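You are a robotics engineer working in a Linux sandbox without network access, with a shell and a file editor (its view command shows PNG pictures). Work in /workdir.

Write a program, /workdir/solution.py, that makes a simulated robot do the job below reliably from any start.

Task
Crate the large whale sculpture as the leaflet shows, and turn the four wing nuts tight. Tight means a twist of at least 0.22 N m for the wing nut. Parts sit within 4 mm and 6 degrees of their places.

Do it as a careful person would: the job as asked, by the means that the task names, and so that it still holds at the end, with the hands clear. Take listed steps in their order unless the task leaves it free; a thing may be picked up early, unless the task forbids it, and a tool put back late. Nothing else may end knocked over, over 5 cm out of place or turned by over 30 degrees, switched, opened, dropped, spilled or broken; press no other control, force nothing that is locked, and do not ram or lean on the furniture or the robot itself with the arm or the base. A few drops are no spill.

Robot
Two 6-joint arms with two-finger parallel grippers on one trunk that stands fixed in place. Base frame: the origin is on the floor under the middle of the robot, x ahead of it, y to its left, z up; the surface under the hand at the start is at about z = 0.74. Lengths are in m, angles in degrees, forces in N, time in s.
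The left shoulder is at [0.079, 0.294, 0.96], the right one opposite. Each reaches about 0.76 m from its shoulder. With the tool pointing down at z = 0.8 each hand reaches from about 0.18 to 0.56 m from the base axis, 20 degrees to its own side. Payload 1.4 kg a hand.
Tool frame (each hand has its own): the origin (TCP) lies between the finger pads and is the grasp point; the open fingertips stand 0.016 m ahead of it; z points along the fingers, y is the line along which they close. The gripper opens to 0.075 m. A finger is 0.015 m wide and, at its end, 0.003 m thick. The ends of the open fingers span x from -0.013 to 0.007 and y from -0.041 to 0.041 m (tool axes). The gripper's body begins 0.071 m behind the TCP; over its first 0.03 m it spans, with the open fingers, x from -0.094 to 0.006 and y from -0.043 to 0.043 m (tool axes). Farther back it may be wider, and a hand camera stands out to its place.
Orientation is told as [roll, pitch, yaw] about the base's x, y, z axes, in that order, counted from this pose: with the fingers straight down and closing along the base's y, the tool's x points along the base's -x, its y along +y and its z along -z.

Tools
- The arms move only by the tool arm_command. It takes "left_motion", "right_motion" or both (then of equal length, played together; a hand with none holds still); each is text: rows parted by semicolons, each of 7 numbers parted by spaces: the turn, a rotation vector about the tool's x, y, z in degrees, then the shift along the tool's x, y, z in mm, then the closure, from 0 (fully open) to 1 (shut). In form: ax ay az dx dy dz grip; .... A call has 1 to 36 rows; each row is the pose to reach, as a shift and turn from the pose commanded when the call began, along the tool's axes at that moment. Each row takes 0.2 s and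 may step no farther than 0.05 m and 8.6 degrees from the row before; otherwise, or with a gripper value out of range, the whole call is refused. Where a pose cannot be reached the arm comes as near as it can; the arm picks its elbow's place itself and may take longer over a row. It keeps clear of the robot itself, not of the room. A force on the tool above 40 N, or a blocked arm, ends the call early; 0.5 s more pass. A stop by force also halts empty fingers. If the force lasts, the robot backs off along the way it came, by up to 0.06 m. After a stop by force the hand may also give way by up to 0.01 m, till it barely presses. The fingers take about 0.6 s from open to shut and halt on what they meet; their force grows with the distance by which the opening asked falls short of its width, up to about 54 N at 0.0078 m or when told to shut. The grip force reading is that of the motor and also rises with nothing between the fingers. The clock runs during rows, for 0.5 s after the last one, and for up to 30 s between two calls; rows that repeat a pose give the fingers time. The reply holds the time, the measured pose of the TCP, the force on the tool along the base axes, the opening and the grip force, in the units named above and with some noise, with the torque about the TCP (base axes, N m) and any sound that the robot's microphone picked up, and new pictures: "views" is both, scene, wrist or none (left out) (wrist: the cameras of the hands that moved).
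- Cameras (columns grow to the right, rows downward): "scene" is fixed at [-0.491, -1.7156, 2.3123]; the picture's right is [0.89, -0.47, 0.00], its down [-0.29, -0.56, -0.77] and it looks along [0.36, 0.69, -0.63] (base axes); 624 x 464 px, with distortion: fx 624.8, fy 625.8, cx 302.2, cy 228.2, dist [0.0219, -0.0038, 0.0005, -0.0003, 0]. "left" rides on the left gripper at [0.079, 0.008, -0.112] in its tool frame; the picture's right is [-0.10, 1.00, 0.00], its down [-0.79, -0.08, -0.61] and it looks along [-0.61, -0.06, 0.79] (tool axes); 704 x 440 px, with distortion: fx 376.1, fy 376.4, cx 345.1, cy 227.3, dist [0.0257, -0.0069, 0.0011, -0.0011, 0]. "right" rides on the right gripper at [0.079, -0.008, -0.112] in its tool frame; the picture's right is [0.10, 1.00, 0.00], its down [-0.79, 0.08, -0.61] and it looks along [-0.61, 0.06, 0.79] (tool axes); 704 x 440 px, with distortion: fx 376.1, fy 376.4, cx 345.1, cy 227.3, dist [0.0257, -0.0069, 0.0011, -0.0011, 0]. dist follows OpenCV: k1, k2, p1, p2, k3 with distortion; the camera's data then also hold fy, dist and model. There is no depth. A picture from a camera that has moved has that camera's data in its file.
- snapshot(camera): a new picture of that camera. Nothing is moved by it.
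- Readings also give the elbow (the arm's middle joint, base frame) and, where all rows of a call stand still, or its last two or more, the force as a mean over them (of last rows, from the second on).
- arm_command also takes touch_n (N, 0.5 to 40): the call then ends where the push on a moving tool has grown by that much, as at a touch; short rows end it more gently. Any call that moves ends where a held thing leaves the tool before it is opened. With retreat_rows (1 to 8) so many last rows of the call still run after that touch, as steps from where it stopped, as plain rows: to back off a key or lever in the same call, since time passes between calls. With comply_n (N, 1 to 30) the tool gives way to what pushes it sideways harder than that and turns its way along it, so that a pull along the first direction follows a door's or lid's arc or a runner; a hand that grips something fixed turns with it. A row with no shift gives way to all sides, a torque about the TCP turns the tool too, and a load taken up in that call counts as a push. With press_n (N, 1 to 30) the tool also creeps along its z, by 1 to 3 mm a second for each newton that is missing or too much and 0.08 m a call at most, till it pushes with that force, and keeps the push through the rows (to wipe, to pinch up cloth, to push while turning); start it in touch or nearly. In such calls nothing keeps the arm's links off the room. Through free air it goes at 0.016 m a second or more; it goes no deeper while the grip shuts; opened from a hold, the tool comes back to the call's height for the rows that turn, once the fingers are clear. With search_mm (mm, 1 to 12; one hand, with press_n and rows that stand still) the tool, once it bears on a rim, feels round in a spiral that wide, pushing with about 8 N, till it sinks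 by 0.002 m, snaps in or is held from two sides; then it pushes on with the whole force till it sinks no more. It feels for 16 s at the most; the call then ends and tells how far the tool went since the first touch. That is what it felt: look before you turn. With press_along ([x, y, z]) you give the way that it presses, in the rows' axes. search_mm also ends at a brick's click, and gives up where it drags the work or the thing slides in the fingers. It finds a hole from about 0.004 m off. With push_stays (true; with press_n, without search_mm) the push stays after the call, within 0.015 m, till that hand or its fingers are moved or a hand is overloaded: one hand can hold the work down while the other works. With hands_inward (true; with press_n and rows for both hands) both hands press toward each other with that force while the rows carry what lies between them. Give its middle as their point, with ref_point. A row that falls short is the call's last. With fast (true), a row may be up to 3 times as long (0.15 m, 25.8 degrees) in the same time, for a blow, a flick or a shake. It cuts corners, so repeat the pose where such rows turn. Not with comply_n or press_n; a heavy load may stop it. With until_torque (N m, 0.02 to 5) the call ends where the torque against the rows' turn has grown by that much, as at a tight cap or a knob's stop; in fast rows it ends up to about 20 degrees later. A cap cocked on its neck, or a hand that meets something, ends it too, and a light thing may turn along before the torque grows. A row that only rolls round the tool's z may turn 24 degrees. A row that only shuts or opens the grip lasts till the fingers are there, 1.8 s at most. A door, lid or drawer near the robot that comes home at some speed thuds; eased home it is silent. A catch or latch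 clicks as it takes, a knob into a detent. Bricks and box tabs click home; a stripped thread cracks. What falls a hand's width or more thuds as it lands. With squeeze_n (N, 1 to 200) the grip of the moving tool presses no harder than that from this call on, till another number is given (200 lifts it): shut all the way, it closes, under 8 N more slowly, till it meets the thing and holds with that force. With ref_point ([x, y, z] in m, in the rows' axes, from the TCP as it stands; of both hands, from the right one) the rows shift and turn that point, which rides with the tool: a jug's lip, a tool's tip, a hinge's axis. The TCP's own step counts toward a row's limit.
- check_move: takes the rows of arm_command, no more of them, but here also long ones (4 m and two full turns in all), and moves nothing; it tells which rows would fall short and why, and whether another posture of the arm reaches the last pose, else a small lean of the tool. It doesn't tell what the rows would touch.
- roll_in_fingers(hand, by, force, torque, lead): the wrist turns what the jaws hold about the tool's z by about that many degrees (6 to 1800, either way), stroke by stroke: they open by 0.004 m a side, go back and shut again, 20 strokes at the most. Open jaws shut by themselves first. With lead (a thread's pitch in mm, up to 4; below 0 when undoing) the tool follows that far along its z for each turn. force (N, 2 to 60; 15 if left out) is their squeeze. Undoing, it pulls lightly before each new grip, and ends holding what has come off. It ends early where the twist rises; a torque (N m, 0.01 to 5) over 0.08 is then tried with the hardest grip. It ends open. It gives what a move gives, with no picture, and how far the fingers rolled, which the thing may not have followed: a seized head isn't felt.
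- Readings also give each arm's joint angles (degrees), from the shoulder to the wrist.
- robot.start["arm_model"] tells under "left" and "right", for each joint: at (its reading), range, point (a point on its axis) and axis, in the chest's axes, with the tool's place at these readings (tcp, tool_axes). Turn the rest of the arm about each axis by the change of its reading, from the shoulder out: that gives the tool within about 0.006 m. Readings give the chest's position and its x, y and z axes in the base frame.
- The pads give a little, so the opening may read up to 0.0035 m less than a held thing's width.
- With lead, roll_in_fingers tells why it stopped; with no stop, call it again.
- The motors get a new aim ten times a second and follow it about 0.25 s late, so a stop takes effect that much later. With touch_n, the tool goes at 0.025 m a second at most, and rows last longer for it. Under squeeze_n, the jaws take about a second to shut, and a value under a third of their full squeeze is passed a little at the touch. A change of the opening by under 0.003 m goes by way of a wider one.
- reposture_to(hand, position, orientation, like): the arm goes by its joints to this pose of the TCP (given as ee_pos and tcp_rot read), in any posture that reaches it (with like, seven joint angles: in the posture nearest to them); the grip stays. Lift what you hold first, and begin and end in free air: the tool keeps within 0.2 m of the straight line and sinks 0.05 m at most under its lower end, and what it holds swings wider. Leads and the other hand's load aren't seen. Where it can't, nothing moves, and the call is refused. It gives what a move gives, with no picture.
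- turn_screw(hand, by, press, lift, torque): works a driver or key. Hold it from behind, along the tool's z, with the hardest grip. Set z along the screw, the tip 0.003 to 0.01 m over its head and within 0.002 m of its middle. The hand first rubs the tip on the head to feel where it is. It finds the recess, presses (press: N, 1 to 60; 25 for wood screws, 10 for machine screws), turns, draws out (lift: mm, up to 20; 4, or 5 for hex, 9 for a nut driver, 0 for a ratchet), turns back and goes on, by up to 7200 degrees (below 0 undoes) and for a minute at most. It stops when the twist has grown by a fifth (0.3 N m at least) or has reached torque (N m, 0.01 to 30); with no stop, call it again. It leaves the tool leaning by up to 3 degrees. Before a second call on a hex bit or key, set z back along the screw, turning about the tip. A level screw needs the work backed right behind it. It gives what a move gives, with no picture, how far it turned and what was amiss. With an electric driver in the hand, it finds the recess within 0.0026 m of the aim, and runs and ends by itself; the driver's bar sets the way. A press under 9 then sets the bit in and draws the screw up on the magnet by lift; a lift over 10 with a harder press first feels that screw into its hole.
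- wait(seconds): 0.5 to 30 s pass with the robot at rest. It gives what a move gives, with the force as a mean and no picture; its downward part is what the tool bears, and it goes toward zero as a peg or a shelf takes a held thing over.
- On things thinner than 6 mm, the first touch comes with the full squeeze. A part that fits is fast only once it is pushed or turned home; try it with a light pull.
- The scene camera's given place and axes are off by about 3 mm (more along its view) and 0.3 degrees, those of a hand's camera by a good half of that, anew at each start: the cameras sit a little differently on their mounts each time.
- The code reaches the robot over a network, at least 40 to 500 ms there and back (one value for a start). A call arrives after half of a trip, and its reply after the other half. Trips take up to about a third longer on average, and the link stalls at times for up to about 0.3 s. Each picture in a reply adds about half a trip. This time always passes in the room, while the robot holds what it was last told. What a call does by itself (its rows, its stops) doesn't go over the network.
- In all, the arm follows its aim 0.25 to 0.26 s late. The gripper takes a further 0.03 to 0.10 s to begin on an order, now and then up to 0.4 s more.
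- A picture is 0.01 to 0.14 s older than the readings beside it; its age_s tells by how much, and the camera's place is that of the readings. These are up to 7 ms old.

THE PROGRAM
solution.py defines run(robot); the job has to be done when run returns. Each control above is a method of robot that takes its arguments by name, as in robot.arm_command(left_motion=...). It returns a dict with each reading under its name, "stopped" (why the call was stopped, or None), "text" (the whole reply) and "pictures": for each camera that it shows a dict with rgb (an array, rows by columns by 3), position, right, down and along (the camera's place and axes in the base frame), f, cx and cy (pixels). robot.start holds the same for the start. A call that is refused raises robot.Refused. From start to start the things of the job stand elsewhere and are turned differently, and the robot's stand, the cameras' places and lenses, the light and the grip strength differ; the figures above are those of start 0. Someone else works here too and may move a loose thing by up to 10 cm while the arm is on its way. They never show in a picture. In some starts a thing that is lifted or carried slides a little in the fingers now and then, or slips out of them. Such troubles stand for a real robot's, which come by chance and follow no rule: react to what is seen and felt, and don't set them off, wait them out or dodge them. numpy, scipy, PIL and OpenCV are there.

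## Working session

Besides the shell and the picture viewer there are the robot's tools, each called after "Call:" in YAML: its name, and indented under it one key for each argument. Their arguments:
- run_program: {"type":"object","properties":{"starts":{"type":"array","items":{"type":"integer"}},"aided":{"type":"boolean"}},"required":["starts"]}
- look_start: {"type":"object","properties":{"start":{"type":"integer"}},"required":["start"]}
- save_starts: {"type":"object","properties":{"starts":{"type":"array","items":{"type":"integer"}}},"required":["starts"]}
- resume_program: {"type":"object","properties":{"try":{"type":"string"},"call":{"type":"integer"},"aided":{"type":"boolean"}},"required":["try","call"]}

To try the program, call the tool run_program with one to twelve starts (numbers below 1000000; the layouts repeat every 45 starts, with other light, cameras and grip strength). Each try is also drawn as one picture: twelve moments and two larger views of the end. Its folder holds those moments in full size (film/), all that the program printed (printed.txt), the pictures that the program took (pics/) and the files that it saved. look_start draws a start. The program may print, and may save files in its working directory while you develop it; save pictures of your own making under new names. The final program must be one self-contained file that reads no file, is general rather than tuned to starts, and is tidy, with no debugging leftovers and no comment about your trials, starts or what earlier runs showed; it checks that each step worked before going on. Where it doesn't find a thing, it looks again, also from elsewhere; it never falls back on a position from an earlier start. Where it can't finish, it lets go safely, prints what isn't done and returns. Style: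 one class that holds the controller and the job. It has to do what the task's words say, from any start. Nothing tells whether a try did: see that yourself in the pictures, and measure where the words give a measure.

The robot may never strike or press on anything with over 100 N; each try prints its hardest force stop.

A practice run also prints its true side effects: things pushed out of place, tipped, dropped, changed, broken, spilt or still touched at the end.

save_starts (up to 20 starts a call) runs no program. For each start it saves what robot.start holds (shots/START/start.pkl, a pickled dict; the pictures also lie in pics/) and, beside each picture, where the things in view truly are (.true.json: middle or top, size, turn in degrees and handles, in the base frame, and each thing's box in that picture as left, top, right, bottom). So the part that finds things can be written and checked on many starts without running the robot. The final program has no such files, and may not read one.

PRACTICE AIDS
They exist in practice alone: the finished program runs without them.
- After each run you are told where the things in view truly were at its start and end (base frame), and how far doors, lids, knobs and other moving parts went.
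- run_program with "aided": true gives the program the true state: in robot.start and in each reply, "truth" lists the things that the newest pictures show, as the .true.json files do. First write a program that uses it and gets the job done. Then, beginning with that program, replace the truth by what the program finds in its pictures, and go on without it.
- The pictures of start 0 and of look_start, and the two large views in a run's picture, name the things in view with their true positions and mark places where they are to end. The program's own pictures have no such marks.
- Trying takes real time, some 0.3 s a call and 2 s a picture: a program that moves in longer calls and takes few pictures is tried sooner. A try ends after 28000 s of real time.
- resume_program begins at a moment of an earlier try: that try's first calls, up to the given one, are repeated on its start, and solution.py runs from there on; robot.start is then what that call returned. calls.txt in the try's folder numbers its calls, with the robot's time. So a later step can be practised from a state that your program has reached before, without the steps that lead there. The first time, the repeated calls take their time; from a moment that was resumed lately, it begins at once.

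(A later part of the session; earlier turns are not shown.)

```bash
cd /workdir; cat src/i_*.py | sed -n 1,250p
```

```text
    # ------------------------------------------------------------ picking up

    def loosen(self, thing, cov):
        """Widens the filter's doubt about a thing that may have moved."""
        self.P[thing.at:thing.at + 6, thing.at:thing.at + 6] += cov

    def slipping(self, thing, shift_mm, turn_deg):
        """The covariance of a held thing's sliding between the pads, which is mostly downward."""
        down = self.tool(thing.arm)[2, :3]
        axes = turn(EY * np.arctan2(down[0], down[2]))
        A = adjoint(inv(thing.T) @ pose(apply(thing.T, thing.pinch)))
        return A @ spread(np.array([0.4, 0.1, 1]) * shift_mm, np.array([0.1, 1, 0.1]) * turn_deg, axes) @ A.T

    def look(self, arm, thing):
        """Takes a picture and corrects the filter by the base and by what is seated near the thing."""
        view = self.picture(arm)
        self.track(view, self.base)
        marks = [t for t in self.things if t.seat and among(t.part, (self.kit.post, self.kit.lid)) and t is not thing]
        for mark in sorted(marks, key=lambda t: norm(t.T[:3, 3] - self.where(thing)[:3, 3]))[:2]:
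            self.track(view, mark)
        return view

    def masks_for(self, views, thing):
        """Brings the views' places up to date, and gives the part of each in which the thing may show."""
        for view in views:
            view.T = self.tool(view.arm) @ view.arm.mount
        return [view.free & 1 - self.cover(view, thing) for view in views]

    def search(self, views, thing, cov, guesses=(), likely=None):
        """Searches the views widely for a thing, round where it is thought to be and round other guesses; likely is a pose
        that stands unless another is clearly better. The filter follows the outcome; tells whether that is a sure find."""
        shape, others, fits = thing.part.shape, self.scenery(thing), []
        masks = self.masks_for(views, thing)

        def fit_near(T, cov, searches):
            starts = [climb(lambda tries, blur: self.support(views, shape, tries, blur, masks), T, cov * size, blurs)[0]
                      for size, blurs in searches]
            found = [fit_shape(views, shape, T, cov, others, (3, 2, 2), start) for start in [T, *starts]]
            for fit in found:
                step = offset(T, fit.T)
                fit.merit = fit.share * fit.seen / (fit.seen + 10) - 0.005 * step @ np.linalg.solve(cov, step)
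            return found

        if likely is not None:
            snug = spread(thing.part.snug[:3], thing.part.snug[3:])
            favourite = max(fit_near(likely, snug, [(1, (2, 1))]), key=lambda fit: fit.merit)
            favourite.merit += 0.1
            fits.append(favourite)
        cov = cov + spread(0.3, 0.1)
        for T in [self.where(thing), *guesses] if not fits or favourite.merit < 0.95 else ():
            fits += [fit for fit in fit_near(T, cov, ((0.2, (4, 2, 1)), (1, (8, 4, 2, 1)), (1, (4, 2, 1))))
                     if gaps_to(others, apply(fit.T, shape.edges[::2, :3]), 0.0, 1 * MM).min() > -2.2 * MM]
        best = max(fits, key=lambda fit: fit.merit, default=Record(share=0.0))
        self.note(views[0].arm, "search %s" % ["%.2f/%.0f" % (f.share, f.seen) for f in fits[:1] + [best] if f.share], np.zeros(0))
        favoured = likely is not None and best is favourite
        if best.share < (0.52 if favoured else 0.6) or best.seen < 10:
            return False
        self.reset(thing, inv(self.tool(thing.arm)) @ best.T if thing.arm else best.T, snug if favoured else cov, thing.arm)
        return favoured or self.agree([self.track(view, thing, start=self.where(thing)) for view in views])

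    @staticmethod
    def agree(fits):
        """Whether some view has found the thing and none that shows it well has failed to."""
        return any(fit.found for fit in fits) and all(fit.share > 0.68 or fit.seen < 25 for fit in fits)

    def check_bench(self, view, but):
        """Marks the loose things that ought to be in the view and are not."""
        for thing in self.things:
            if len(thing.part.grasps) and thing is not but and not thing.seat and not thing.arm:
                if norm(thing.T[:3, 3] - view.T[:3, 3]) < 0.35:
                    fit = self.track(view, thing)
                    thing.lost = not fit.found if fit.found or fit.seen > 40 and fit.share < 0.4 else thing.lost

    def is_gone(self, view, thing):
        """Tracks a loose thing, and tells whether the view shows that it is no longer there."""
        fit = self.track(view, thing)
        bare = self.colours(view)["mat"][cells(view, project(view, apply(thing.T, thing.part.shape.core)))].mean() > 0.1
        rough_fit = thing.part is self.kit.whale and fit.share > 0.4 and not bare
        return not fit.found and not rough_fit and fit.seen > 12

    def approach(self, arm, goal, width):
        """The readings from which to come to a grasp: back along the fingers, and higher if that is not yet in the open."""
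        rises = np.arange(0, 31, 5) * MM
        postures = self.readings_for(arm, shifted(goal @ pose(EZ * -STANDOFF), np.outer(rises, EZ)))
        gaps = self.clearance(arm, postures, width, self.obstacles(), beside=PARKED)
        usable = np.cumprod(np.isfinite(strain(postures, 0)) & (gaps > gaps[0] - 2 * MM) | (rises == 0))
        return postures[(usable * (1 + np.minimum(gaps, 10 * MM) - 0.05 * rises)).argmax()]

    def withdraw(self, arm, goal):
        """Leaves a grasp that came to nothing by the way that led to it."""
        self.slide(arm, goal @ pose(EZ * -STANDOFF), 10 * MM)
        self.follow(arm, self.approach(arm, goal, arm.width), 10 * MM)

    def pick(self, move):
        """Comes to the thing in two looks, grips it and lifts it."""
        arm, thing, part = move.arm, move.thing, move.thing.part
        first = thing.T
        self.make_room(arm, self.readings_for(arm, np.array([shifted(first @ move.reach, EZ * up) for up in (0, move.lift)])))
        near = first @ move.reach @ pose(EZ * -STANDOFF)
        far = self.readings_for(arm, shifted(near @ pose(np.outer((-0.05, -0.025, 0), EZ)), EZ * 0.04))
        for q in far[np.isfinite(strain(far)) & (self.clearance(arm, far, OPEN, self.obstacles()) > 15 * MM)][:1]:
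            self.travel(arm, q, OPEN)
            view = self.look(arm, thing)
            self.loosen(thing, self.resting(thing.T, 1, 1))
            thing.lost = self.is_gone(view, thing)
            self.check_bench(view, thing)
            if any(t.lost and norm(t.T[:3, 3] - first[:3, 3]) < 0.2 for t in self.things):
                raise RuntimeError("something near the " + part.name + " has moved")
        self.travel(arm, self.approach(arm, thing.T @ move.reach, move.opening), move.opening)
        view = self.look(arm, thing)
        self.loosen(thing, self.resting(thing.T, 0.3, 0.3))
        thing.lost = self.is_gone(view, thing)
        if thing.lost:
            raise RuntimeError("the " + part.name + " is not where it was")
        goal = thing.T @ move.reach
        self.settle(arm, goal @ pose(EZ * -STANDOFF), 2.5 * MM, tries=1)
        if self.slide(arm, goal, 10 * MM) not in (None, FELL_SHORT) or self.settle(arm, goal, 0.8 * MM, tries=2) > 5 * MM:
            self.withdraw(arm, goal)
            thing.lost = True
            raise RuntimeError("the hand met something on its way to the " + part.name)
        seen = inv(self.tool(arm)) @ thing.T
        self.set_opening(arm, 0.0)
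        if arm.width < 0.75 * part.widths[move.grasp] - 2 * MM:
            self.set_opening(arm, move.opening)
            self.withdraw(arm, goal)
            thing.lost = True
            raise RuntimeError("the fingers did not get hold of the " + part.name)
        self.claim(arm, thing, move.grasp)
        self.slide(arm, shifted(self.tool(arm), EZ * move.lift), 12 * MM)
        if arm.width > thing.width + 2 * MM:
            self.reset(thing, seen, spread(1.5, 5), arm)
            raise RuntimeError("the " + part.name + " sits askew in the fingers")
        self.check_hold(arm, 1.0, 2.0)

    def claim(self, arm, thing, k):
        """The shut fingers are taken to have squared the thing between them, save a nut, which they hold by its round hub."""
        part, seen = thing.part, inv(self.tool(arm)) @ self.where(thing)
        thing.grasp, thing.pinch, thing.width, planned = part.grasps[k], part.pinches[k], part.widths[k], inv(part.grasps[k])
        by_hub = part is self.kit.nut and 10 * MM < thing.width < 20 * MM
        shift = (apply(seen, thing.pinch) - apply(planned, thing.pinch)) * (1, 0, 1)
        askew = rotvec(seen[:3, :3] @ planned[:3, :3].T)
        yaw = np.clip(askew @ planned[:3, 2], -20 * DEG, 20 * DEG) * by_hub
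        held = shifted(swung(planned, askew * EY, apply(planned, thing.pinch)), shift) @ about(2, yaw)
        thing.seat, thing.rack, arm.held = None, None, thing
        self.reset(thing, held, spread(0.4, np.array([0.6, 0.6, 8 if by_hub else 0.6])), arm)
        self.loosen(thing, self.slipping(thing, 0.8, 1.0))

    def hand_over(self, giver, meeting, k):
        """Holds the thing out at the meeting pose, where the other hand takes it by its grasp k."""
        taker, thing = self.other(giver), giver.held
        grasp, width = thing.part.grasps[k], thing.part.widths[k]
        self.park(taker)
        self.travel(giver, self.readings_for(giver, self.tool_for(giver, meeting)))
        self.check_hold(giver, 1.5, 3.0)
        self.travel(taker, self.readings_for(taker, self.where(thing) @ grasp @ pose(EZ * -1.5 * STANDOFF)), width + 1.3 * PLAY)
        for back in (0.7 * STANDOFF, 0):
            self.check_hold(giver, 0.3, 0.5, [giver, taker])
            self.slide(taker, self.where(thing) @ grasp @ pose(EZ * -back), 8 * MM)
        self.settle(taker, self.where(thing) @ grasp, 1 * MM, tries=2)
        self.set_opening(taker, 0.0)
        if not 0.75 * width - 2 * MM < taker.width < width + 2 * MM:
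            self.set_opening(taker, width + 2 * PLAY)
            self.back_off(taker)
            raise RuntimeError("the " + taker.name + " hand did not get hold of the " + thing.part.name)
        giver.held = None
        self.claim(taker, thing, k)
        self.set_opening(giver, giver.width + 1.2 * PLAY)
        self.back_off(giver, 1.5 * STANDOFF)
        self.check_hold(taker, 1.5, 3.0, [giver, taker])

    def feel_hold(self, arm):
        """Fingers that have shut altogether have lost their thing."""
        if arm.held and arm.width < 1.3 * MM:
            thing = self.drop_claim(arm)
            thing.lost = True
            raise RuntimeError("the " + thing.part.name + " has slipped out of the fingers")

    def check_hold(self, arm, shift_mm, turn_deg, cameras=None):
        """Makes sure that the arm still holds its thing, and sees how it now sits in the fingers."""
        thing, views = arm.held, [self.look(camera, arm.held) for camera in cameras or [arm]]
        self.feel_hold(arm)
        self.loosen(thing, self.slipping(thing, shift_mm, turn_deg))
        return self.agree([self.track(view, thing) for view in views]) or self.search(views, thing, self.slipping(thing, 4, 8))

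    def drop_claim(self, arm):
        """The thing that the arm held is taken to stay where it is now."""
        thing, T = arm.held, self.where(arm.held)
        arm.held = None
        self.reset(thing, T, spread(1.0, 1.0))
        return thing

    # ------------------------------------------------------------ putting down

    @staticmethod
    def tool_for(arm, T):
        """The tool's pose that puts the held thing at T."""
        return T @ inv(arm.held.T)

    def post_helper(self, arm, T, tools):
        """Brings the other hand's camera to where it sees the held thing at T from the side, clear of these tool poses.
        Gives the arms whose cameras then show the thing."""
        helper, part, beside = self.other(arm), arm.held.part, self.readings_for(arm, tools)
        points = apply(T, part.shape.middle + (part.shape.half + 2 * MM) * CUBE)
        points[:, 2] = np.clip(points[:, 2], points[:, 2].min() + 6 * MM, points[:, 2].min() + 30 * MM)
        own = unit(points.mean(0) - apply(tools[-1], arm.mount[:3, 3]))

        def slant(sights):
            end_on = (sights @ T[:3, 0]) ** 2 * self.is_slat(part)
            return 1.5 * (sights @ own) ** 2 + 3 * (sights[:, 2] + 0.55) ** 2 + 2.5 * end_on

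        goal = None if part is self.kit.nut else self.vantage(helper, points, (0.2, 0.25, 0.31, 0.38, 0.46), slant, beside)
        if goal is not None:
            with suppress(RuntimeError):
                if norm(goal - helper.q) > 0:
                    self.travel(helper, goal, 0.0)
                return [helper, arm]
        self.make_room(arm, beside)
        return [arm]

    def is_slat(self, part):
        return among(part, (self.kit.long, self.kit.short))

    def true_seat(self, seat):
        """A slat's place is between the grooves of its two posts, as they stand."""
        if not self.is_slat(seat.part):
            return seat.T
        ends = []
        for sign in (-1, 1):
            end = apply(seat.T, EX * sign * seat.part.shape.half[0])
            post = min(self.of_kind(self.kit.post), key=lambda t: norm(t.T[:2, 3] - end[:2]))
            grooves = apply(post.T, np.array([(x, y, z) for x, y in ((11, 0), (0, 11)) for z in (0, 95)]) * MM)
            ends.append(min(grooves, key=lambda p: norm(p - (*end[:2], POST_TOP * MM))))
        along = ends[1] - ends[0]
        return pose((*np.mean(ends, 0)[:2], seat.T[2, 3]), turn(EZ * np.arctan2(along[1], along[0])))

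    def bear(self, arm, poses, points, forces):
        """Takes the held thing through poses, one a row, while it bears with forces on these points of each row."""
        tools = self.tool_for(arm, poses)
        torques = np.cross(points - tools[:, None, :3, 3], forces)
        if self.drive(arm, self.readings_for(arm, tools), push=np.c_[forces.sum(1), torques.sum(1)]):
            raise RuntimeError("the " + arm.name + " arm was stopped with the " + arm.held.part.name)

    def bear_down(self, arm, poses, forces):
        self.bear(arm, poses, apply(poses, arm.held.part.shape.middle)[:, None], np.outer(forces, -EZ)[:, None])

    def misses(self, thing, seat, way):
        """Where the two ends of a held thing's foot are, relative to their places in the mouth of its seat."""
        ends = np.outer((-1, 1), EX) * (seat.part.shape.half[0] if seat.part is not self.kit.nut else 3 * MM)
        return apply(inv(self.in_mouth(self.true_seat(seat), seat, 0, 0)) @ self.where(thing) @ inv(way), ends) - ends
```

```bash
cd /workdir; cat src/i_*.py | sed -n 250,482p
```

```text
        return apply(inv(self.in_mouth(self.true_seat(seat), seat, 0, 0)) @ self.where(thing) @ inv(way), ends) - ends

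    def lift_out(self, arm, seat, way):
        self.slide(arm, shifted(self.tool(arm), EZ * max(8 * MM - self.misses(arm.held, seat, way)[:, 2].min(), 0)), 6 * MM)

    def dip_rows(self, seat, end, corner):
        """The poses in which a part goes into its seat by this lower corner first, and the points and forces with which it bears."""
        sx, sy = corner
        keys = np.cumsum(DIP[:, 0])
        rows = np.stack([np.interp(np.arange(keys[-1] + 1), keys, column) for column in DIP[:, 1:].T], 1)
        heights, gaps, short, share = np.maximum(rows[:, :2] * MM, -seat.rise), rows[:, 2:4] * MM, rows[:, 4] * MM, rows[:, 5]
        corners = seat.part.shape.half * [(sx, sy, 0), (-sx, sy, 0)]
        length = norm(corners[0] - corners[1])
        T = (about(2, sx * sy * np.diff(gaps)[:, 0] / length) @ about(1, sx * np.diff(heights)[:, 0] / length)
             @ about(0, -sy * ROLL * share + end.lean * (1 - share)))
        T = shifted(T, corners[0] + np.c_[-sx * short, -sy * gaps[:, 0], heights[:, 0]] - apply(T, corners[0]))
        mouth = self.in_mouth(self.true_seat(seat), seat, 0, 0)
        forces = np.insert(rows[:, 6:], 3, 0, 1).reshape(-1, 2, 3) * (sx, sy, -1) @ mouth[:3, :3].T
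        return mouth @ T @ end.way, apply(mouth @ T, corners), forces

    def dip_corners(self, arm, seat, end):
        """The corners by which the arm can bring its part into the seat, the handiest first."""
        corners, costs = [(sx, sy) for sx in (1, -1) for sy in (1, -1) if sy * end.lean <= 0], []
        for corner in corners:
            poses, points, _ = self.dip_rows(seat, end, corner)
            postures = self.readings_for(arm, self.tool_for(arm, poses[:-3:3]))
            gap = self.clearance(arm, postures, arm.width, self.obstacles(), beside=PARKED).min()
            lever = norm(points[0, 0] - apply(poses[0], arm.held.pinch))
            costs.append(strain(postures, -90).max() + max(6 - gap / MM, 0) / 3 + 5 * lever)
        return [corners[k] for k in np.argsort(costs) if costs[k] < min(costs) + 1.5]

    def dip(self, arm, seat, end, cameras, corners):
        """Feeds a flat part into its seat. The joints stick and slip by more than its play, so it is tipped, set in by one
        corner and pushed against the seat's walls, and only then righted."""
        thing, depth = arm.held, min(0.66 * seat.rise, 6 * MM)
        for attempt in range(6):
            poses, points, forces = self.dip_rows(seat, end, corners[attempt % len(corners)])
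            if attempt:
                self.lift_out(arm, seat, end.way)
                self.slide(arm, self.tool_for(arm, shifted(poses[0], EZ * 4 * MM)), 8 * MM)
                self.check_hold(arm, 0.5, 1.0, cameras)
            levers = norm((points - apply(poses, thing.pinch)[:, None]) * (1, 1, 0))
            forces[..., 2] *= np.minimum(1, 0.09 / levers)
            self.bear(arm, poses, points, forces)
            felt = self.misses(thing, seat, end.way)
            self.note(arm, "felt", felt)
            self.check_hold(arm, 0.5, 1.0, cameras)
            miss = self.misses(thing, seat, end.way)
            self.note(arm, "dip %s" % (corners[attempt % len(corners)],), miss)
            wedged = seat.part is self.kit.cradle and (felt + miss)[:, 2].max() < -1.6 * MM
            if (wedged or (miss[:, 2] < -depth).all()) and (np.abs(miss[:, :2]) < 3.5 * MM).all():
                return
        raise RuntimeError("the " + thing.part.name + " does not go into its place")

    def peck(self, arm, seat, way, cameras):
        """Sets a part lightly on its rods, again and again and round about the aim, till it goes on."""
        thing, lead, mouth, nut = arm.held, np.zeros(3), self.in_mouth(seat.T, seat, 0, 0), seat.part is self.kit.nut
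        shares, sunk = np.array([0, 0, 0.2, 0.4, 0.6, 0.75, 0.9, 1, 1]), -2 * MM
        for attempt in range(25):
            miss = self.misses(thing, seat, way)
            self.note(arm, "peck", miss)
            centred = np.abs(miss[:, :2]).max() < (5 if nut else 3) * MM - 0.3 * miss[:, 2].max()
            if attempt and centred and (miss[:, 2] < sunk).all() and (not nut or self.is_caught(arm)):
                return
            if attempt and nut:
                sunk = np.clip(miss[:, 2].mean() - 3.3 * MM, sunk, 0.5 * MM)
            miss = self.misses(thing, seat, way)
            if not attempt or np.abs(miss[:, :2]).max() > 7 * MM:
                if attempt:
                    self.lift_out(arm, seat, way)
                self.slide(arm, self.tool_for(arm, shifted(mouth @ way, EZ * 5 * MM)), 6 * MM)
                self.check_hold(arm, 0.15, 0.15, cameras)
                miss = self.misses(thing, seat, way)
            aside = turn(EZ * 2.4 * attempt) @ EX * 0.3 * MM * np.sqrt(max(attempt - 2, 0) % 14)
            poses = mouth @ pose(aside + lead + np.outer(4 - 7 * shares, EZ) * MM) @ way
            poses[0] = shifted(self.where(thing), EZ * max(3 * MM - miss[:, 2].min(), 0))
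            self.bear_down(arm, poses, np.clip(2.5 * shares - 1.5, 0, 1) * 3)
            if self.misses(thing, seat, way)[:, 2].mean() < -1.5 * MM or attempt % 3 == 2:
                self.check_hold(arm, 0.5, 1.0, cameras)
            astray = np.clip(self.misses(thing, seat, way).mean(0) - aside, -2.5 * MM, 2.5 * MM)
            lead = np.clip(lead - 0.35 * astray * (1, 1, 0), -3 * MM, 3 * MM)
        raise RuntimeError("the " + thing.part.name + " does not go into its place")

    def is_caught(self, arm):
        """Whether the held thing has gone on a rod: the arm then cannot swing it aside."""
        before = self.where(arm.held)[:3, 3]
        swing = np.eye(6)[0] * 14 * MM / norm((before - self.frames(arm)[0][:3, 3])[:2])
        swing *= (1, -1)[self.clearance(arm, arm.q + np.outer((1, -1), swing), arm.width, self.obstacles()).argmax()]
        self.drive(arm, arm.q + np.outer((0, 0.3, 0.6, 1, 1), swing), push=np.r_[-1.0 * EZ, 0, 0, 0])
        self.note(arm, "swing", (self.where(arm.held)[:3, 3] - before)[None])
        return norm((self.where(arm.held)[:3, 3] - before)[:2]) < 4.5 * MM

    def note(self, *arguments):
        pass

    def let_go(self, arm, play=0.7 * PLAY):
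        """Opens the fingers a little and draws them back."""
        self.set_opening(arm, arm.held.width + play)
        self.drop_claim(arm)
        self.back_off(arm)

    def back_off(self, arm, far=STANDOFF):
        path = self.line(arm, self.tool(arm) @ pose(EZ * -far))
        self.follow(arm, path, 10 * MM)
        self.arrive(arm, path[-1])

    def put_in(self, arm, seat, end):
        """Carries the held thing to its seat and lets it go there."""
        thing, middle = arm.held, seat.part.shape.middle
        way = end.way @ about(2, yaw_of(thing.grasp @ thing.T) * (seat.part is self.kit.nut))
        corners = self.dip_corners(arm, seat, end) if self.is_slat(seat.part) or seat.part is self.kit.cradle else None
        above = shifted(self.dip_rows(seat, end, corners[0])[0][0], EZ * 6 * MM) if corners else shifted(seat.T @ way, EZ * (seat.rise + 12 * MM))
        hover, low = self.tool_for(arm, above), self.tool_for(arm, self.in_mouth(seat.T, seat, end.drop - seat.rise, end.lean) @ way)
        self.travel(arm, self.readings_for(arm, hover))
        tipped = [self.tool_for(arm, self.dip_rows(seat, end, corner)[0][1]) for corner in corners or ()]
        tools = np.array([low, low @ pose(EZ * -STANDOFF), *tipped, hover])
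        cameras = self.post_helper(arm, shifted(seat.T @ way, EZ * seat.rise), tools)
        self.check_hold(arm, 1.5, 3.0, cameras)
        if seat.part is self.kit.whale:
            self.slide(arm, self.tool_for(arm, shifted(seat.T, EZ * 6 * MM)), 6 * MM)
            self.check_hold(arm, 0.3, 0.5, cameras)
        elif corners:
            self.dip(arm, seat, end, cameras, corners)
        else:
            self.peck(arm, seat, way, cameras)
        top = (apply(self.where(thing), middle) - apply(seat.T, middle))[2]
        heights = np.r_[np.linspace(top, end.drop, 2 + int(abs(top - end.drop) / (5 * MM)))[1:], [end.drop] * 4]
        poses = np.array([self.in_mouth(self.true_seat(seat), seat, height - seat.rise, end.lean) @ way for height in heights])
        self.bear_down(arm, poses, np.r_[np.zeros(len(heights) - 4), 1.5, 3, 3, 0] * (end.drop == 0))
        self.note(arm, "bottom", offset(poses[-1], self.where(thing)).reshape(2, 3) * [[1], [MM / DEG]])
        if seat.part is self.kit.nut:
            return self.start_thread(arm, seat, way)
        self.let_go(arm)
        self.confirm(thing, seat, cameras)
        for _ in range(5):
            if self.is_stuck(thing, seat):
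                self.confirm(thing, seat, [self.tamp(thing, seat)])

    def confirm(self, thing, seat, cameras):
        """Sees where a thing that was let go has come to rest, and counts its seat as filled if that is the place."""
        shape, slat = thing.part.shape, self.is_slat(thing.part)
        most = 18 if slat else 5 if thing.part is self.kit.cradle else 0
        heights = np.arange(0, apply(thing.T, shape.middle)[2] - apply(seat.T, shape.middle)[2] + 5 * MM, 2.5 * MM)
        pitches = pose(shape.middle) @ about(1, np.arange(-most, most + 1) * DEG) @ pose(-shape.middle)
        for other in self.of_kind(self.kit.post) if slat else ():
            self.loosen(other, spread(0.3, 0.5))
        for other in [None, *self.arms]:
            if other and not self.look_at(other, apply(seat.T, shape.middle + shape.half * CUBE), (0.25, 0.32, 0.4)):
                continue
            views = [self.look(camera, thing) for camera in ([other] if other else cameras)]
            place = self.true_seat(seat)
            hung = shifted(place @ pitches, np.outer(np.r_[0, heights], EZ)[:, None]).reshape(-1, 4, 4)
            hung = hung[varied(hung, -self.support(views, shape, hung, 2, self.masks_for(views, thing)), 3)]
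            thing.lost = not self.search(views, thing, spread(2.0, 3.0), hung, place)
            self.note(cameras[-1], "left", np.array([apply(thing.T, shape.middle) - apply(place, shape.middle), thing.T[2, :3] * MM / DEG]))
            if not thing.lost and self.sits(thing, seat):
                self.reset(thing, thing.T, spread(0.3, 0.3))
                thing.seat, seat.thing = seat, thing
                return
            if other and self.is_stuck(thing, seat):
                return

    def is_stuck(self, thing, seat):
        """Whether the thing is a slat that is in the grooves of its seat, but not down."""
        astray = apply(inv(seat.T) @ thing.T, thing.part.shape.middle)[:2]
        return self.is_slat(thing.part) and not thing.lost and not thing.seat and norm(astray) < 6 * MM and abs(thing.T[2, 1]) < 0.2

    def tamp(self, thing, seat):
        """Presses with shut fingertips on the higher end of a stuck slat; gives the arm that did it."""
        shape = thing.part.shape
        points = apply(thing.T, shape.middle + (shape.half - (30 * MM, shape.half[1], 4.5 * MM)) * CUBE)
        top = points[points[:, 2].argmax()]
        depth = np.clip(top[2] - seat.T[2, 3] - 39.5 * MM, 0, 25 * MM)
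        turns = np.array([tool_turn(heading, tilt, yaw) for heading in range(-90, 91, 15) for tilt in range(5, 46, 10)
                          for yaw in range(-120, 121, 30)])
        tips = apply(pose(R=turns), np.array([(x, y, 16) for x in (6.5, -5) for y in (3, -3)]) * MM)
        weights = np.exp(-tips[..., 2:] / (1.5 * MM))
        tools = pose(top - EZ * depth - (tips * weights).sum(1) / weights.sum(1), turns)
        table = self.make_table(thing, np.repeat([0, 1], len(tools)), np.tile(tools, (1, 2, 1, 1)), PLAY, depth + 14 * MM, 0.0, 4)
        cost, column, _ = self.cheapest([table])
        if not np.isfinite(cost):
            raise RuntimeError("no hand can press the stuck slat down")
        arm, goal = self.arms[column // len(tools)], table.tools[0, column]
        above = shifted(goal, EZ * (depth + 14 * MM))
        self.travel(arm, self.readings_for(arm, above), 0.0)
        self.look(arm, thing)
        self.settle(arm, above, 1 * MM, tries=2)
        poses = shifted(goal, np.outer(np.r_[np.linspace(depth + 10 * MM, 0, 8), 0, 0, 0], EZ))
        self.drive(arm, self.readings_for(arm, poses), push=np.outer(np.r_[np.zeros(8), 2, 4, 4], np.r_[-EZ, 0, 0, 0]))
        self.note(arm, "tamp", np.array([top, (self.tool(arm) - goal)[:3, 3]]))
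        self.slide(arm, above)
        return arm

    def sits(self, thing, seat):
        """Whether the thing is at the seat's place, in any of its poses that look alike."""
        part, T = thing.part, thing.T
        turned = min(norm(offset(seat.T @ twin, T)[3:]) for twin in part.twins)
        return norm(apply(T, part.shape.middle) - apply(seat.T, part.shape.middle)) < 3.2 * MM and turned < seat.slant

    def can_reach(self, arm, tool):
        q = self.readings_for(arm, tool)
        return np.isfinite(strain(q, -2)) and self.clearance(arm, q, arm.width, self.obstacles(), beside=PARKED) > -2 * MM

    def put_down(self, arm, spot=None):
        """Leaves the held thing on the bench: at this spot, if the way that it sits in the fingers allows that."""
        thing = arm.held
        if spot is None or not self.can_reach(arm, self.tool_for(arm, spot)):
            spot = self.spot_for(arm)
        self.travel(arm, self.readings_for(arm, self.tool_for(arm, shifted(spot, EZ * 18 * MM))))
        self.check_hold(arm, 1.5, 3.0)
        self.bear_down(arm, shifted(spot, np.outer((14, 9, 5, 2, 0, 0, 0, 0, 0), EZ) * MM), (0, 0, 0, 0, 0.5, 1.5, 2, 2, 0.5))
        self.note(arm, "down", offset(spot, self.where(thing)).reshape(2, 3) * [[1], [MM / DEG]])
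        self.let_go(arm, PLAY * (2 if self.clearance(arm, arm.q, thing.width + 2 * PLAY, self.obstacles()) > 1 * MM else 1))
        self.reset(thing, pose((*thing.T[:2, 3], spot[2, 3]), spot[:3, :3]), self.resting(spot, 2, 2))
        thing.lost = self.is_gone(self.look(arm, thing), thing)
        thing.stopovers += 1

    def carry(self, move):
        """Makes a move; if it fails, its grasp and those like it are less welcome from then on."""
        arm, grasps = move.arm, move.thing.part.grasps
        try:
            self.pick(move)
            if move.meeting is not None:
                self.hand_over(arm, move.meeting, move.second)
                arm = self.other(arm)
            if move.seat:
                self.put_in(arm, move.seat, move.end)
            else:
                self.put_down(arm, move.spot)
        except RuntimeError:
            apart = norm(offset(grasps[move.grasp], grasps) / np.repeat([0.03, 25 * DEG], 3))
            move.thing.grudges.reshape(2, -1)[int(move.arm is self.right)] += 4 * np.exp(-apart ** 2)
            raise
```

```bash
cd /workdir; cat src/h_*.py
```

```text
    # ------------------------------------------------------------ choosing grasps

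    def reach_costs(self, arm, tools, rise, care):
        """How awkward it is to hold something at these tool poses, to lift it by rise and to back off from it.
        With more care, postures near the ends of the joints' range cost more."""
        costs = np.full(tools.shape[:-2], np.inf)
        wrists = apply(tools, (-0.044, 0, -0.1663))
        some = ((tools[..., 2, 2] < 0.1) & (apply(tools, (0.083, 0, -0.118))[..., 2] > (TABLE + 15) * MM)
                & (norm(wrists - self.frames(arm)[0][:3, 3]) < 0.62))
        some[some] = np.isfinite(strain(joints_for(arm.side, inv(self.root(arm)) @ tools[some]), -12))
        if some.any():
            rise = np.broadcast_to(rise, some.shape)[some]
            poses = np.array([tools[some], shifted(tools[some], np.outer(rise, EZ)), tools[some] @ pose(EZ * -STANDOFF)])
            postures = self.readings_for(arm, poses)
            twisted = np.abs(postures - postures[0]).max((0, 2)) > 60 * DEG
            worst = strain(postures).max(0)
            costs[some] = np.where(twisted, np.inf, worst + care * worst ** 2 + 0.5 * (1 + tools[some][:, 2, 2]))
        return costs

    def room_costs(self, arm, tools, openings, rise, scenery, least):
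        """How tight it is for the hand at these tool poses, on the way to them and on the way up from them."""
        poses = [tools @ pose(EZ * -back) for back in np.linspace(0, STANDOFF, 4)]
        poses += [shifted(tools, np.outer(rise * up, EZ)) for up in np.linspace(0, 1, 2 + int(rise.max() / 0.02))[1:]]
        openings = openings - np.where(np.arange(len(poses)) < 4, 0, PLAY)[:, None]
        gaps = self.clearance(arm, self.readings_for(arm, np.array(poses)), openings, scenery, beside=PARKED).min(0)
        return np.select([gaps > 1 * MM, gaps > least], [2 * np.maximum(1 - gaps / (8 * MM), 0) ** 2, SQUEEZE + 4 - gaps / MM], np.inf)

    def make_table(self, thing, arms, tools, openings, rise, extra, care=1, least=1 * MM):
        """Choices of a tool pose, in rows and columns; the room for the hand is checked only for the promising ones."""
        arms, openings, rise, extra = (np.broadcast_to(a, tools.shape[:2]) for a in (arms, openings, rise, extra))
        table = Record(thing=thing, arms=arms, tools=tools, openings=openings, rise=rise, least=least, costs=extra.copy(),
                       checked=np.zeros(arms.shape, bool))
        for a, arm in enumerate(self.arms):
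            own = (arms == a) & np.isfinite(extra)
            table.costs[own] += self.reach_costs(arm, tools[own], rise[own], care)
        return table

    def cheapest(self, tables, extra=0.0, without=()):
        """The column for which the tables' best rows cost the least together: that cost, the column and those rows."""
        while True:
            totals = extra + sum(table.costs.min(0) for table in tables)
            columns = np.argsort(totals)[:min(30, np.isfinite(totals).sum())]
            if not len(columns):
                return np.inf, 0, [0] * len(tables)
            rows = [table.costs[:, columns].argmin(0) for table in tables]
            if all(table.checked[row[0], columns[0]] for table, row in zip(tables, rows)):
                return totals[columns[0]], columns[0], [row[0] for row in rows]
            for table, row in zip(tables, rows):
                self.check_room(table, row, columns, without)

    def check_room(self, table, rows, columns, without=()):
        for a, arm in enumerate(self.arms):
            own = (table.arms[rows, columns] == a) & ~table.checked[rows, columns]
            at = rows[own], columns[own]
            if own.any():
                scenery = self.obstacles(table.thing, *without)
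                table.costs[at] += self.room_costs(arm, table.tools[at], table.openings[at], table.rise[at], scenery, table.least)
                table.checked[at] = True

    def lift_of(self, thing):
        """How far straight up a thing has to be taken to be free."""
        shape, heights = thing.part.shape, np.arange(5, 140, 5) * MM
        points = apply(self.where(thing), shape.skin) + heights[:, None, None] * EZ
        near = gaps_to(self.scenery(thing), points, shape.radii, 5 * MM).min(1) < 4 * MM
        return max(20 * MM, heights[near].max(initial=0) + 8 * MM)

    def ways_out(self, thing):
        """The table for picking a thing up: a row for each skew, a column for each arm and grasp."""
        part, tools, openings, extra = thing.part, [], [], []
        for skew in [skew for skew in part.skews if norm((thing.T[:3, :3] @ skew)[:2]) < (44 if part is self.kit.nut else 31) * DEG]:
            G = pose(part.pinches, turn(skew)) @ shifted(part.grasps, -part.pinches)
            opening = np.minimum(part.widths + PLAY + norm(skew) * part.spans, OPEN)
            middles, radii = spread_hand(self.right.balls, opening - 0.5 * PLAY)
            clear = (gaps_to([(part.shape, pose())], apply(G, middles), radii, 1 * MM).min(1) > 0) | (norm(skew) == 0)
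            clear &= (np.abs(skew) < part.most_skew + 0.1 * DEG).all(1) & (np.abs(part.grasps[:, :3, 1] @ skew) < 12.5 * DEG)
            turned = thing.T @ G @ inv(part.grasps)
            if norm(skew) and abs(thing.T[2, :3] @ unit(skew)) > 0.9:
                corners = apply(turned[clear], part.shape.edges[::12, :3])
                clear[clear] = gaps_to(self.obstacles(thing), corners, 0.0, 5 * MM).min(1, initial=1.0) > 2 * MM
            tools.append(thing.T @ G)
            openings.append(opening)
            extra.append(np.where(clear, norm(skew) * 5 + (norm(skew) > 0), np.inf))
        return self.make_table(thing, np.repeat([0, 1], len(part.grasps)), np.tile(tools, (1, 2, 1, 1)), np.tile(openings, 2),
                               self.lift_of(thing), np.tile(extra + part.costs, 2) + thing.grudges, least=-3 * MM)

    def ways_in(self, thing, seat):
        """The table for putting a thing in its seat: a row for each way round and each pose at which it may be let go."""
        part = thing.part
        turns = about(2, np.arange(0, 180, 15) * DEG) if part is self.kit.nut else [pose()]
        ends = [Record(way=T @ twin, drop=drop, lean=lean) for drop, lean in seat.releases for T in turns for twin in part.twins]
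        targets = np.array([self.in_mouth(seat.T, seat, end.drop - seat.rise, end.lean) @ end.way for end in ends])
        drops, leans = np.array([[[end.drop], [abs(end.lean)]] for end in ends]).transpose(1, 0, 2)
        extra = drops / (20 * MM) + (drops > 0) + leans / (3 * DEG) + np.tile(np.where(part.rough, np.inf, part.costs), 2)
        table = self.make_table(thing, np.repeat([0, 1], len(part.grasps)), np.tile(targets[:, None] @ part.grasps, (1, 2, 1, 1)),
                                np.tile(part.widths + PLAY, 2), seat.rise - drops + 8 * MM, extra, care=8)
        table.ends = ends
        return table

    @staticmethod
    def in_mouth(T, seat, height, lean):
        """The pose of a part whose seat is at T, at a height over the seat's mouth and leaning on its rim."""
        return shifted(T, EZ * seat.rise) @ about(0, lean) @ pose(EZ * height)

    def make_move(self, cost, out, column, **goal):
        """A move that picks a thing up and takes it to a seat, to a spot or to the other hand."""
        row = np.where(out.checked, out.costs, np.inf)[:, column].argmin()
        return Record(cost=cost, thing=out.thing, arm=self.arms[out.arms[row, column]], opening=out.openings[row, column],
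                      reach=inv(out.thing.T) @ out.tools[row, column], grasp=column % len(out.thing.part.grasps),
                      lift=out.rise[row, column], **{"seat": None, "spot": None, "meeting": None, **goal})

    def move_to_seat(self, out, seat, way):
        cost, column, rows = self.cheapest([out, way])
        return self.make_move(cost, out, column, seat=seat, end=way.ends[rows[1]])

    def spots(self, thing, rest):
        """Poses at which the thing could stay for a while in this way of resting, with the cost of each."""
        shape = thing.part.shape
        places = grid(np.array([(self.bench[0, 0] + 0.04, -0.42), (0.2, 0.46)]), 25 * MM, TABLE * MM)
        tries = shifted(about(2, np.arange(0, 360, 15) * DEG) @ rest, places[:, None]).reshape(-1, 4, 4)
        some = slice(0, None, 1 + len(shape.skin) // 70)
        for points, radii in ((shape.core[:4], 0.0), (shape.skin[some], shape.radii[some])):
            points = apply(tries, points)
            gaps = np.minimum(gaps_to([(self.room, pose()), *self.obstacles(thing)], points, radii, 30 * MM),
                              points[..., 0] - self.bench[0, 0] - 10 * MM).min(1)
            tries, gaps = tries[gaps > 10 * MM], gaps[gaps > 10 * MM]
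        return tries, 1 - gaps / (30 * MM)

    def good_columns(self, table, count=12, standing=False):
        """For each arm, some well-differing columns of a table that have room for the hand; with standing, only those whose
        grasp lets the part be stood on the bench."""
        part = table.thing.part
        middles, radii = spread_hand(self.right.balls, part.widths + PLAY)
        barred = np.tile(np.where(standing & ((apply(part.grasps, middles)[..., 2] - radii).min(1) < 0), np.inf, 0), 2)
        columns = np.flatnonzero(np.isfinite(table.costs.min(0) + barred))
        for _ in range(3):
            self.check_room(table, table.costs[:, columns].argmin(0), columns)
        costs = np.where(table.checked, table.costs, np.inf).min(0) + barred
        return [a * len(part.grasps) + k for a, own in enumerate(costs.reshape(2, -1)) for k in varied(part.grasps, own, count)]

    def move_to_spot(self, out, ways, firsts):
        """The first of two moves to the seats of ways: the thing is picked up by one of the columns firsts and stood on the bench."""
        thing, part = out.thing, out.thing.part
        spots, extra = self.spots(thing, pose())
        halves = [[(column, np.where(out.checked, out.costs, np.inf)[:, column].min()) for column in firsts],
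                  [(column, way.costs[:, column].min()) for way in ways for column in self.good_columns(way, 8, True)]]
        if not all(halves) or not len(spots):
            return NO_MOVE
        tables = []
        for half in halves:
            columns, costs = map(np.array, zip(*half))
            arms, grasps = np.divmod(columns, len(part.grasps))
            tables.append(self.make_table(thing, arms[:, None], spots @ part.grasps[grasps, None], part.widths[grasps, None] + PLAY,
                                          20 * MM, (costs + 0.5 * part.costs[grasps])[:, None]))
        cost, spot, rows = self.cheapest(tables, extra)
        if cost > SQUEEZE and (suited := tables[1].costs.min(0) < SQUEEZE).any():
            # Where no spot suits both moves, the first brings the thing nearer to one that suits the second.
            marks = np.c_[spots[:, :2, 3] / 0.4, spots[:, :2, 0]]
            halfway = self.cheapest(tables[:1], extra + 12 + 5 * thing.stopovers + 8 * cdist(marks, marks[suited]).min(1))
            cost, spot, rows = min((cost, spot, rows), halfway, key=lambda choice: choice[0])
        return self.make_move(cost + (9 if self.is_slat(part) else 3) + 3 * thing.stopovers, out, firsts[rows[0]], spot=spots[spot])

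    def handy_spot(self, thing, arm, held, width, rest, shun=EZ):
        """The cost and the pose of the best open spot, near a shoulder and away from the point shun, at which an arm can leave
        a thing in this way of resting. held is the thing's pose in the tool's frame."""
        spots, extra = self.spots(thing, rest)
        if not len(spots):
            return np.inf, None
        far = np.min([norm(spots[:, :2, 3] - self.frames(each)[0][:2, 3]) for each in self.arms], 0)
        extra = 2 * extra + 12 * np.abs(far - 0.33) + np.where(norm(spots[:, :3, 3] - shun) < 0.22, np.inf, 0)
        extra += 5 * thing.stopovers * (norm(spots[:, :3, 3] - self.where(thing)[:3, 3]) < 0.06)
        table = self.make_table(thing, int(arm is self.right), spots[None] @ inv(held), width + PLAY, 20 * MM, 0.0)
        cost, spot, _ = self.cheapest([table], extra)
        return cost, spots[spot]

    def move_aside(self, thing, shun=EZ):
        """A move that takes a thing, turned as it comes up, to where it is easy to reach, and out of the way of the point shun."""
        out, part, moves = self.ways_out(thing), thing.part, [NO_MOVE]
        for column in self.good_columns(out, 3):
            move = self.make_move(np.where(out.checked, out.costs, np.inf)[:, column].min(), out, column)
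            held = inv(part.grasps[move.grasp])
            rest = grounded(part.shape, (thing.T @ move.reach @ held)[:3, :3])
            cost, move.spot = self.handy_spot(thing, move.arm, held, part.widths[move.grasp], rest, shun)
            move.cost += cost + 6
            moves.append(move)
        return cheaper(*moves)

    def move_by_hands(self, out, seats, ways):
        """A move in which one hand picks a thing up and passes it to the other, which takes it to one of the seats."""
        part, count = out.thing.part, len(out.thing.part.grasps)
        firsts = np.array(self.good_columns(out, 14), int)
        seconds = [(k, column) for k, way in enumerate(ways) for column in self.good_columns(way, 28)]
        if not len(firsts) or not seconds:
            return NO_MOVE
        columns, meetings = np.r_[firsts, [column for _, column in seconds]], self.meetings(part)
        own = np.r_[np.where(out.checked, out.costs, np.inf).min(0)[firsts], [ways[k].costs[:, c].min() for k, c in seconds]]
        arms, grasps = np.divmod(columns, count)
        costs = own[:, None] + self.make_table(out.thing, arms[:, None], meetings @ part.grasps[grasps, None], 0.0, 0.0, 0.0).costs
        options = []
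        for i in range(len(firsts)):
            for j in np.flatnonzero(arms != arms[i]):
                if j >= len(firsts) and np.isfinite(totals := costs[i] + costs[j]).any():
                    options += [(totals[m], i, j, m) for m in np.argsort(totals)[:2] if np.isfinite(totals[m])]
        apart = {}
        for cost, i, j, m in sorted(options):
            giver, taker = self.arms[arms[i]], self.arms[arms[j]]
            if (i, j) not in apart:
                apart[i, j] = self.hands_apart(part, giver, grasps[i], grasps[j])
            if apart[i, j]:
                q, p = (self.readings_for(arm, meetings[m] @ part.grasps[grasps[k]]) for arm, k in ((giver, i), (taker, j)))
                if min(self.clearance(giver, q, 0.02, self.obstacles(), beside=p),
                       self.clearance(taker, p, 0.02, self.obstacles(), beside=q)) > -12 * MM:
                    k, column = seconds[j - len(firsts)]
                    return self.make_move(cost + 3, out, firsts[i], meeting=meetings[m], second=grasps[j], seat=seats[k],
                                          end=ways[k].ends[ways[k].costs[:, column].argmin()])
        return NO_MOVE

    def meetings(self, part):
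        """Poses of a part, in the air before the robot, at which it could pass from hand to hand."""
        turns = Rotation.random(700, random_state=0).as_matrix()
        middle = np.mean([self.frames(arm)[0][:3, 3] for arm in self.arms], 0) * (1, 1, 0)
        return np.concatenate([pose(middle + place - turns @ part.shape.middle, turns)
                               for place in ((0.28, 0, 0.19), (0.28, 0.09, 0.17), (0.36, 0.03, 0.22))])

    def hands_apart(self, part, giver, first, second):
        """Whether two hands can hold a part by these grasps together, and each come and go while the other holds it."""
        hands = []
        for arm, k in ((giver, first), (self.other(giver), second)):
            middles, radii = spread_hand(arm.balls, part.widths[k] + np.array([0, PLAY, PLAY]))
            hands.append((apply(part.grasps[k] @ pose(np.outer((0, 0.3, 1), EZ) * -STANDOFF), middles), radii))
        (a, ra), (b, rb) = hands
        wanted = (ra + np.where(ra > 7 * MM, 6, 2) * MM)[:, None] + rb + np.where(rb > 7 * MM, 6, 2) * MM
        return all((cdist(a[i], b[j]) > wanted).all() for i, j in ((0, 0), (0, 1), (0, 2), (1, 0), (2, 0)))

    def spot_for(self, arm):
        """A pose on the bench at which the arm can leave the thing that it holds, standing if that can be."""
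        thing = arm.held
        rests = [rest @ twin for rest in thing.part.rests for twin in thing.part.twins]
        for rest in [*rests, grounded(thing.part.shape, self.where(thing)[:3, :3])]:
            cost, spot = self.handy_spot(thing, arm, thing.T, thing.width, rest)
            if np.isfinite(cost):
                return spot
        raise RuntimeError("there is no room to put the " + thing.part.name + " down")

    def loose_near(self, thing):
        """The loose parts round a thing, the nearest first."""
        loose = [other for other in self.things if len(other.part.grasps) and not other.seat and other is not thing]
        return sorted(loose, key=lambda other: norm(other.T[:3, 3] - thing.T[:3, 3]))[:6]

    def pick_cost(self, thing, without=()):
        return self.cheapest([self.ways_out(thing)], 0, without)[0]

    def move_blocker(self, thing):
        """A move that takes away a loose neighbour which keeps the hands from the thing."""
        near = self.loose_near(thing)
        costs = np.minimum([self.pick_cost(thing, near[:count]) for count in range(len(near) + 1)], 3 * SQUEEZE)
        for k in np.argsort(np.diff(costs)):
            if costs[k + 1] < costs[k] - SQUEEZE / 2:
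                move = self.move_aside(near[k], thing.T[:3, 3])
                if np.isfinite(move.cost):
                    return move
        return NO_MOVE

    def plan(self, seats):
        """The next move toward filling these seats, which all take the same part."""
        outs = [self.ways_out(thing) for thing in self.of_kind(seats[0].part) if not thing.seat]
        ways = [self.ways_in(outs[0].thing, seat) for seat in seats]
        for out in outs:
            out.ways = [Record(**{**vars(way), "thing": out.thing, "costs": way.costs.copy(), "checked": way.checked.copy()})
                        for way in ways]
        moves = [[self.move_to_seat(out, seat, way) for seat, way in zip(seats, out.ways)] for out in outs]
        pairs = zip(*linear_sum_assignment([[min(move.cost, 9 + move.cost / 20, 20) for move in row] for row in moves]))
        best = min((moves[i][j] for i, j in pairs), key=lambda move: move.cost - 4 * (move.seat.T[0, 3] > 0))
        if best.cost > 6:
            best = cheaper(best, *[self.move_to_spot(out, out.ways, self.good_columns(out, standing=True)) for out in outs])
        if best.cost > (4.4 if self.is_slat(seats[0].part) else SQUEEZE):
            best = cheaper(best, *[self.move_by_hands(out, seats, out.ways) for out in outs])
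        for out in outs:
            if best.cost > SQUEEZE and np.isfinite(fitting := min(self.cheapest([way])[0] for way in out.ways)):
                aside = self.move_aside(out.thing)
                aside.cost += fitting + 8 * out.thing.stopovers
                best = cheaper(best, self.move_blocker(out.thing), aside)
        return best

    def plan_ahead(self, seats):
        """A move, if one is needed, that fetches a part before these seats are filled and bar the way to it."""
        empty = [seat for step in self.steps.values() for seat in step if not seat.thing]
        for thing in [thing for thing in self.things if len(thing.part.grasps) and not thing.seat and not thing.lost]:
            near = self.loose_near(thing)
            with self.imagined(seats):
                cost_then = self.pick_cost(thing, near)
            if cost_then > SQUEEZE and self.pick_cost(thing, near) < cost_then - 1:
                out, own = self.ways_out(thing), [seat.part is thing.part for seat in empty].index(True)
                move = self.move_blocker(thing) if self.cheapest([out])[0] > SQUEEZE else NO_MOVE
                if move is NO_MOVE:
                    firsts = self.good_columns(out, standing=True)
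                    with self.imagined(empty[:own]):
                        move = self.move_to_spot(out, [self.ways_in(thing, empty[own])], firsts)
                move = move if np.isfinite(move.cost) else self.move_aside(thing)
                if np.isfinite(move.cost):
                    return move
        return None

    @contextmanager
    def imagined(self, seats):
        """Plans made within this reckon with these seats as filled."""
        self.ghosts = [(seat.part.shape, seat.T) for seat in seats]
        try:
            yield
        finally:
            self.ghosts = []
```

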